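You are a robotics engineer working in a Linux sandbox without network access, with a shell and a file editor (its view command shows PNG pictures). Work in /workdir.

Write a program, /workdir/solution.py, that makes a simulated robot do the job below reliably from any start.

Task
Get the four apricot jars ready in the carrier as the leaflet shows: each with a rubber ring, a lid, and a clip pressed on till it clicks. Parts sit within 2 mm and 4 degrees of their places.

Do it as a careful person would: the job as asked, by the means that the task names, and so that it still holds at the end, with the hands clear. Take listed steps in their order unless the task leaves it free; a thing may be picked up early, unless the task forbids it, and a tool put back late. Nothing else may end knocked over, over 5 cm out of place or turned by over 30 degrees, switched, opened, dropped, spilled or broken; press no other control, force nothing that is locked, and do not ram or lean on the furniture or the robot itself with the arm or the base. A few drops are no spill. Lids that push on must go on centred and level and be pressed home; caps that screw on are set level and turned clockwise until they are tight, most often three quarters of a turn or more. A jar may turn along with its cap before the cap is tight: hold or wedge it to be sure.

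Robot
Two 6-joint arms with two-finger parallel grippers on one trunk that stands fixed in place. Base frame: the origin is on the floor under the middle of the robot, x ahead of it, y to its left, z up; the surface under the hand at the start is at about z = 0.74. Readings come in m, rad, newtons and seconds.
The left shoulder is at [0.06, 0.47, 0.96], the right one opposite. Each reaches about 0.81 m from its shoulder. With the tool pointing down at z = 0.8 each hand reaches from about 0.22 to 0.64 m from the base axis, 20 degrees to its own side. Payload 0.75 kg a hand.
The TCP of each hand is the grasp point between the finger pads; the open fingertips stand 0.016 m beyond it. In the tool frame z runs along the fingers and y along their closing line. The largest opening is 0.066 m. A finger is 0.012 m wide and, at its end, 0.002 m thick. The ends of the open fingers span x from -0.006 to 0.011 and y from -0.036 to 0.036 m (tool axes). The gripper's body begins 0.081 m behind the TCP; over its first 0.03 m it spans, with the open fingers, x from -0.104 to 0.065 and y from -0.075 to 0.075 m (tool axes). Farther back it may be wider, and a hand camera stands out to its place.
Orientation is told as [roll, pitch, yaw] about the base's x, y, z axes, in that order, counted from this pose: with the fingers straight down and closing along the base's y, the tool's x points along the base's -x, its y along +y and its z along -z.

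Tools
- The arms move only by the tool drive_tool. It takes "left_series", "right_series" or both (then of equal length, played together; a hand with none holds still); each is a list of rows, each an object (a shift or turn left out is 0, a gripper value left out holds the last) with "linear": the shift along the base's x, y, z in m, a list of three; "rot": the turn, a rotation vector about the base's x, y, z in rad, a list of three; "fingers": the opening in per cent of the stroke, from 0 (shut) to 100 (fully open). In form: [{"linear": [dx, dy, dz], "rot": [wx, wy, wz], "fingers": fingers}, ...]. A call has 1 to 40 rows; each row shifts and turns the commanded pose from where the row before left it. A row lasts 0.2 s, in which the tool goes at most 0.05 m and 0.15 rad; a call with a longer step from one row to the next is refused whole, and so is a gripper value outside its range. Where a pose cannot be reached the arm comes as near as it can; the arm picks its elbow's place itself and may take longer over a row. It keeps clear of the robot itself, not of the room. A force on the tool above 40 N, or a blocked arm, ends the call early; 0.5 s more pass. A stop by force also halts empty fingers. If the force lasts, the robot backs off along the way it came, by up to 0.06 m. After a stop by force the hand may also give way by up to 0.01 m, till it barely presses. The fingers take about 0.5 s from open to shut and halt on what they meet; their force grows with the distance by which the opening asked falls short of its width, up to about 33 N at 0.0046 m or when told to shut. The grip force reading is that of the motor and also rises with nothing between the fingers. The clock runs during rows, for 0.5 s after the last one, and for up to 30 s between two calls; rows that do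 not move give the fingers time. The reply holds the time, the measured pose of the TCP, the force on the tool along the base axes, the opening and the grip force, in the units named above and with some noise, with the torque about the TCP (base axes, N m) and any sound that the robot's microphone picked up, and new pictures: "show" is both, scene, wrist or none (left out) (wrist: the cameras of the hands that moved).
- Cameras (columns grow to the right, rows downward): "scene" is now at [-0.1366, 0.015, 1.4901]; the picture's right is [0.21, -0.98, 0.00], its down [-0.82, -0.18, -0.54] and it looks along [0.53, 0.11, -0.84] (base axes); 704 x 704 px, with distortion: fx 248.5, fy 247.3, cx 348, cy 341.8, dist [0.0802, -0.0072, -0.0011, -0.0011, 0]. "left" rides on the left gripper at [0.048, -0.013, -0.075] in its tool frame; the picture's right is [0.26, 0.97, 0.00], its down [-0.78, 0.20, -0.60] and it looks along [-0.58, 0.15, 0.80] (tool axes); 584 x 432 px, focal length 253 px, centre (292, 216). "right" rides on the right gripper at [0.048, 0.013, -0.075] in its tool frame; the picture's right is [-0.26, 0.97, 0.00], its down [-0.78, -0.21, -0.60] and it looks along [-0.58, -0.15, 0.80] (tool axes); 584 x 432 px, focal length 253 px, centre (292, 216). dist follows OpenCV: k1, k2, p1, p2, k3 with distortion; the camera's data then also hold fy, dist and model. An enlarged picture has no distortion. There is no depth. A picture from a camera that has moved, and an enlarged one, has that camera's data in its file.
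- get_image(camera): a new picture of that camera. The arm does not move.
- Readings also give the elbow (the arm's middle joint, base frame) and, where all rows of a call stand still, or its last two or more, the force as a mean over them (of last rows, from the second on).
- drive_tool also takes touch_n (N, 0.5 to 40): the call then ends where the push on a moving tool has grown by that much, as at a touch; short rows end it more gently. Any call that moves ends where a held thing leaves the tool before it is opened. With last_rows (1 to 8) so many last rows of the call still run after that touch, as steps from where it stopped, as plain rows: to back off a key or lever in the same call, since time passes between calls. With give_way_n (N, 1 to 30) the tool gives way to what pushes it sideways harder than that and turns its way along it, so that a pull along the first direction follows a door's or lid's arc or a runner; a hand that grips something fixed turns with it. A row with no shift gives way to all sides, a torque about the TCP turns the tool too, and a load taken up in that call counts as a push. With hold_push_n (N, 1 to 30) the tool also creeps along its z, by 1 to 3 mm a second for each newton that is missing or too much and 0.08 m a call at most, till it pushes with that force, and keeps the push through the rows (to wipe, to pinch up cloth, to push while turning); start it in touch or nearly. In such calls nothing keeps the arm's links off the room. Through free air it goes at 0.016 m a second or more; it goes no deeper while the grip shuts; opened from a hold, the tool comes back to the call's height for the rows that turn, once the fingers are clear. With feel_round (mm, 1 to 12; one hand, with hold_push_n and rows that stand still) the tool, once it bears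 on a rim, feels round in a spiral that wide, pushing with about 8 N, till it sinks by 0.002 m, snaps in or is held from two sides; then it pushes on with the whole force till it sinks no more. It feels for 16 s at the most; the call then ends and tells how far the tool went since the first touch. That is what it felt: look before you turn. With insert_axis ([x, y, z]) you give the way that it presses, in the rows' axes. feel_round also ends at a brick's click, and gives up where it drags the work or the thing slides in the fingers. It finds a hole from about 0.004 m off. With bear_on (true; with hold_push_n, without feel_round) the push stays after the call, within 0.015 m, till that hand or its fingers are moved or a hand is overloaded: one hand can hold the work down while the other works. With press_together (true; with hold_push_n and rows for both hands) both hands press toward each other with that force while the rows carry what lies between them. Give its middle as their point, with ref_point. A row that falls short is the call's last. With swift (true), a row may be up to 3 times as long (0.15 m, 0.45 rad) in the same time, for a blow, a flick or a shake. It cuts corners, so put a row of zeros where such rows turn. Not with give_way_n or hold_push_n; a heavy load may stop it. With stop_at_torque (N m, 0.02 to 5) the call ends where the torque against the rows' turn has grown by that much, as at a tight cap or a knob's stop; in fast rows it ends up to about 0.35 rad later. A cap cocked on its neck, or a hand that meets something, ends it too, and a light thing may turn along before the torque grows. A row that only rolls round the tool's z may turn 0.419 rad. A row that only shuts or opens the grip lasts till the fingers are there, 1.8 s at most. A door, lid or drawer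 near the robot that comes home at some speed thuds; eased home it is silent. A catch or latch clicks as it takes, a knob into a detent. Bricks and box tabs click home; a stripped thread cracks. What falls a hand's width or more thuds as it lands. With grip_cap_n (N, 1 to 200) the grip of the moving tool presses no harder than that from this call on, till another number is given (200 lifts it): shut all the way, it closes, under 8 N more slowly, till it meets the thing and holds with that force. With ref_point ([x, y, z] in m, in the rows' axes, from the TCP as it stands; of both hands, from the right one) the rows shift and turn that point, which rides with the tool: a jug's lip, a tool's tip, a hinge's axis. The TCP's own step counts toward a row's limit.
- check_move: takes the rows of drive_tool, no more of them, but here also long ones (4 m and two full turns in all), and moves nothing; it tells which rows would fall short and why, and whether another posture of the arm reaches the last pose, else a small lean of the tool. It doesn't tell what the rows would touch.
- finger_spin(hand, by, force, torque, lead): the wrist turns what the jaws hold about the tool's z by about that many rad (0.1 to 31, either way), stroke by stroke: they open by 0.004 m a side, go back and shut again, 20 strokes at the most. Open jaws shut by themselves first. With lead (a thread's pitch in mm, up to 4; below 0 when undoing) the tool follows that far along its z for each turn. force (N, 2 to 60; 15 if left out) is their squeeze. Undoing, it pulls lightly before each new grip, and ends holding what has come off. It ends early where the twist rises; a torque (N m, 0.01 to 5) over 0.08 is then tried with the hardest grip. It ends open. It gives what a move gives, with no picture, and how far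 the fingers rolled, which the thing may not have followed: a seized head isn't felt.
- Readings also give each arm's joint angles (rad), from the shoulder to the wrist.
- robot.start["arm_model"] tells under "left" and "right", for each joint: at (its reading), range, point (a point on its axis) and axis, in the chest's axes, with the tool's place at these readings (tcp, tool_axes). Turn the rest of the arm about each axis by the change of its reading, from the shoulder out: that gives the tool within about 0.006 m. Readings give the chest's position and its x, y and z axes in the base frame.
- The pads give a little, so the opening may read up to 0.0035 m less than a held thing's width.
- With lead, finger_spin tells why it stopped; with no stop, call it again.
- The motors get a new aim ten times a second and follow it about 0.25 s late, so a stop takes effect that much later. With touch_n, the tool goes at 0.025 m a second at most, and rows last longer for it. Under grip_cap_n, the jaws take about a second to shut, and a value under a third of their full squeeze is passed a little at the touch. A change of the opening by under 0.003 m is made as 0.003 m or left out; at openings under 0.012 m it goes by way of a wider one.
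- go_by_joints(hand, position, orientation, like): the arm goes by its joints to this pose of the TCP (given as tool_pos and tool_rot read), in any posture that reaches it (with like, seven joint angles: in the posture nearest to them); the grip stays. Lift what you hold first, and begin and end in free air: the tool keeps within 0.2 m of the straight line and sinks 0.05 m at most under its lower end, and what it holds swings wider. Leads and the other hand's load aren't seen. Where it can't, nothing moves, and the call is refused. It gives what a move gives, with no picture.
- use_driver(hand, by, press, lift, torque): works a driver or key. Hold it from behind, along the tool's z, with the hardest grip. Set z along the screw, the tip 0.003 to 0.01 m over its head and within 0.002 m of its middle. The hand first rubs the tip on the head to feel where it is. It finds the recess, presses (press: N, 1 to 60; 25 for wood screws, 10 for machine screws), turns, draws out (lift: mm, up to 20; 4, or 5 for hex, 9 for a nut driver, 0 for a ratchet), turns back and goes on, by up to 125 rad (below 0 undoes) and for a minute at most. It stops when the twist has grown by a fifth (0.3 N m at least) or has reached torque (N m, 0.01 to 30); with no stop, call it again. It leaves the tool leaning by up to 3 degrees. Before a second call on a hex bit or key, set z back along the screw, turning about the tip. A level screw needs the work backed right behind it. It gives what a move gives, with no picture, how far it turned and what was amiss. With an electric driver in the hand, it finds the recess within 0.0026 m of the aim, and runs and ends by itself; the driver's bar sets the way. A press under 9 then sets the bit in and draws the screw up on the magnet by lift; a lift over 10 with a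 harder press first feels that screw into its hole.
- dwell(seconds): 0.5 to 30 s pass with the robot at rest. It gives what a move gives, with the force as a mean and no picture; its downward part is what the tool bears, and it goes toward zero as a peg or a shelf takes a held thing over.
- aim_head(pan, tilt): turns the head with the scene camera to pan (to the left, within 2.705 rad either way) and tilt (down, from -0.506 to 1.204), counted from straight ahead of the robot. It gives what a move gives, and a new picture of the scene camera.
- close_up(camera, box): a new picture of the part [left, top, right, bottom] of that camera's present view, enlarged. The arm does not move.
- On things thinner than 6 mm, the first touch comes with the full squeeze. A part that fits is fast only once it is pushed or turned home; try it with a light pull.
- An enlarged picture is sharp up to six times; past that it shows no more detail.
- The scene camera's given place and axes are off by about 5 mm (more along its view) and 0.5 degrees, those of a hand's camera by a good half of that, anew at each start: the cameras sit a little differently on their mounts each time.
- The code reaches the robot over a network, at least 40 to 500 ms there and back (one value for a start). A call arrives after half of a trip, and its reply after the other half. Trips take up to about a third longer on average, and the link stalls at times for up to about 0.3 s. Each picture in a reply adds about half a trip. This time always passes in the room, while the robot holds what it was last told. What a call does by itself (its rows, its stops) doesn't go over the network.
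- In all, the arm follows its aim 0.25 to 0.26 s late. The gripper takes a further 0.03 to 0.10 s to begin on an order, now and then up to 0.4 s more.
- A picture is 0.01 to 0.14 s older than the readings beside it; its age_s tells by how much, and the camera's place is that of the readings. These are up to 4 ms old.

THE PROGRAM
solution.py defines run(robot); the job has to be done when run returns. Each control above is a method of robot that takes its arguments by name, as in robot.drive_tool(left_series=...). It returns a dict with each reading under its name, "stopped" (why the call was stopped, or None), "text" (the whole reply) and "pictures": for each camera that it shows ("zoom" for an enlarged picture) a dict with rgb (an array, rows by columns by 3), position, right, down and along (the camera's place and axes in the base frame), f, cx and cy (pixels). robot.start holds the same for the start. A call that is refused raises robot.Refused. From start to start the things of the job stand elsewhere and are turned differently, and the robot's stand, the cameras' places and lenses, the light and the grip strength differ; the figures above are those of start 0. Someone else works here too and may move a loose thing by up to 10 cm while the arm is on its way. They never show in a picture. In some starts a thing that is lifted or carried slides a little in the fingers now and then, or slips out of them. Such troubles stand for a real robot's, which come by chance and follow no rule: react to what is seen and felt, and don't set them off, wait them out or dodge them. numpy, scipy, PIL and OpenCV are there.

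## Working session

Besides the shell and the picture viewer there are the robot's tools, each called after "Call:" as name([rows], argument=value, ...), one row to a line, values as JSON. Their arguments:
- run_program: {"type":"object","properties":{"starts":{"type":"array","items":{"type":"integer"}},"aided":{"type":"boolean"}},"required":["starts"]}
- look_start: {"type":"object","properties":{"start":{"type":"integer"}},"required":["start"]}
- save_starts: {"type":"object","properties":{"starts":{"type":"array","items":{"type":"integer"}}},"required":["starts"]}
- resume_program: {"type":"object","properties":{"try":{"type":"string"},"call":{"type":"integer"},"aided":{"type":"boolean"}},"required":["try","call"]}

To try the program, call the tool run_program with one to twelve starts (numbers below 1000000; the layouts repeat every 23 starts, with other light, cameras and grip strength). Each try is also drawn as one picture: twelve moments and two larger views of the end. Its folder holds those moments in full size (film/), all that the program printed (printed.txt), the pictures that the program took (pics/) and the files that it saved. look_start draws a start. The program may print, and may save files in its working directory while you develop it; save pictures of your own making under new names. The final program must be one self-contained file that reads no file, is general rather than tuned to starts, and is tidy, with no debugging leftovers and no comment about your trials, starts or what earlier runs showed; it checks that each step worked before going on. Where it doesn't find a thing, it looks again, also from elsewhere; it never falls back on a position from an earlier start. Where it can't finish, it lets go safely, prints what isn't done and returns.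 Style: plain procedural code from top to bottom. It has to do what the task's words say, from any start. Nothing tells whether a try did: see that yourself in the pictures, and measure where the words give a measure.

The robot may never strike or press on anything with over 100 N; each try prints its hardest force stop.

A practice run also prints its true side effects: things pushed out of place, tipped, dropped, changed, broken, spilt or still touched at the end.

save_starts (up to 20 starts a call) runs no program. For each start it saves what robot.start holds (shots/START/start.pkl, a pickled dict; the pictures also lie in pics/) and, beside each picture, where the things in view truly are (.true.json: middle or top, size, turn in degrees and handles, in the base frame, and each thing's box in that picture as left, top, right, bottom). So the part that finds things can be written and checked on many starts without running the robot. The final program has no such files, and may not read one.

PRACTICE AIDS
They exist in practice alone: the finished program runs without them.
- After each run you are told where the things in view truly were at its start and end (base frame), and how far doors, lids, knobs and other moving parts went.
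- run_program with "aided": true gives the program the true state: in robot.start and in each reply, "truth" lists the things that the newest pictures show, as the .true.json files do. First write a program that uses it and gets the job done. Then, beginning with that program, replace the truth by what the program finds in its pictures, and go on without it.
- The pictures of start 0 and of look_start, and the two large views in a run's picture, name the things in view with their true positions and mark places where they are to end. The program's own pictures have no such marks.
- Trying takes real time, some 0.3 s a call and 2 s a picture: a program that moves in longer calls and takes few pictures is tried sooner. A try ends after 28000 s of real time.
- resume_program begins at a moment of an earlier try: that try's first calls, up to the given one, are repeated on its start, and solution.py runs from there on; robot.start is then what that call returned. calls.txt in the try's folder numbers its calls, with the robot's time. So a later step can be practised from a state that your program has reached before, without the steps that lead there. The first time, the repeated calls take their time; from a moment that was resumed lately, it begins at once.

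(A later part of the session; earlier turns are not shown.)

```bash
cd /workdir && cmp solution.py runs/054_start149/solution.py && echo "identical to the tested file"; python3 -m py_compile solution.py && echo compiles; grep -nE "^(import|from) " solution.py; echo "--- leftovers:"; grep -nEi "\bnote\(|truth|pickle|[^_a-z]open\(|imwrite|\.save\(|debug|trial|earlier run|start [0-9]|TODO|aided" solution.py; echo "--- prints:"; grep -n "print(" solution.py; tail -32 solution.py; grep -c "left the tool" runs/054_*/printed.txt | grep -v ":0"
```

```text
identical to the tested file
compiles
10:from collections import Counter
12:import cv2
13:import numpy as np
14:from scipy.spatial.transform import Rotation
--- leftovers:
583:    """The pose nearby that suits the picture best, by ever finer clouds of trial poses that turn about a pivot."""
--- prints:
2226:            print("Setback:", mishap)
2271:        print("Stopped:", mishap)
2273:    print("Not done: " + "; ".join(left) if left else "All four jars are ready in the carrier.")
    for pocket, name in enumerate(POCKET_NAMES):
        for kind in KINDS:
            part = seated(s, kind, pocket)
            if part is None or part["missing"]:
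                found.append("the %s pocket has no %s" % (name, kind))
            elif kind == "clip" and not part["clicked"]:
                found.append("the %s clip has not clicked" % name)
            elif kind == "clip" and (spread_of(s, pocket) > 0.002 or abs(off_seat(s, part, pocket)[3]) > 4 * DEG):
                found.append("the parts in the %s pocket are off their places" % name)
    return found


def run(robot):
    start = robot.start
    s = {"robot": robot, "heard": "", "things": [], "mirages": [], "tries": Counter(), "mends": Counter(),
         "chance": np.random.default_rng(0),
         "scene": new_view(start["pictures"]["scene"], stated_pose(start["pictures"]["scene"]))}
    s.update({hand: new_arm(start, hand) for hand in HANDS})
    take_readings(s, start)
    try:
        for hand in HANDS:
            regain_aim(s, s[hand])
            move(s, s[hand], [park_joints(hand)])
        find_board(s)
        work(s)
        for hand in HANDS:
            if s[hand]["load"] is not None:
                abandon(s, s[hand])
    except Mishap as mishap:
        print("Stopped:", mishap)
    left = shortcomings(s)
    print("Not done: " + "; ".join(left) if left else "All four jars are ready in the carrier.")
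runs/054_start140/printed.txt:2
runs/054_start141/printed.txt:1
runs/054_start144/printed.txt:1
runs/054_start149/printed.txt:1
```

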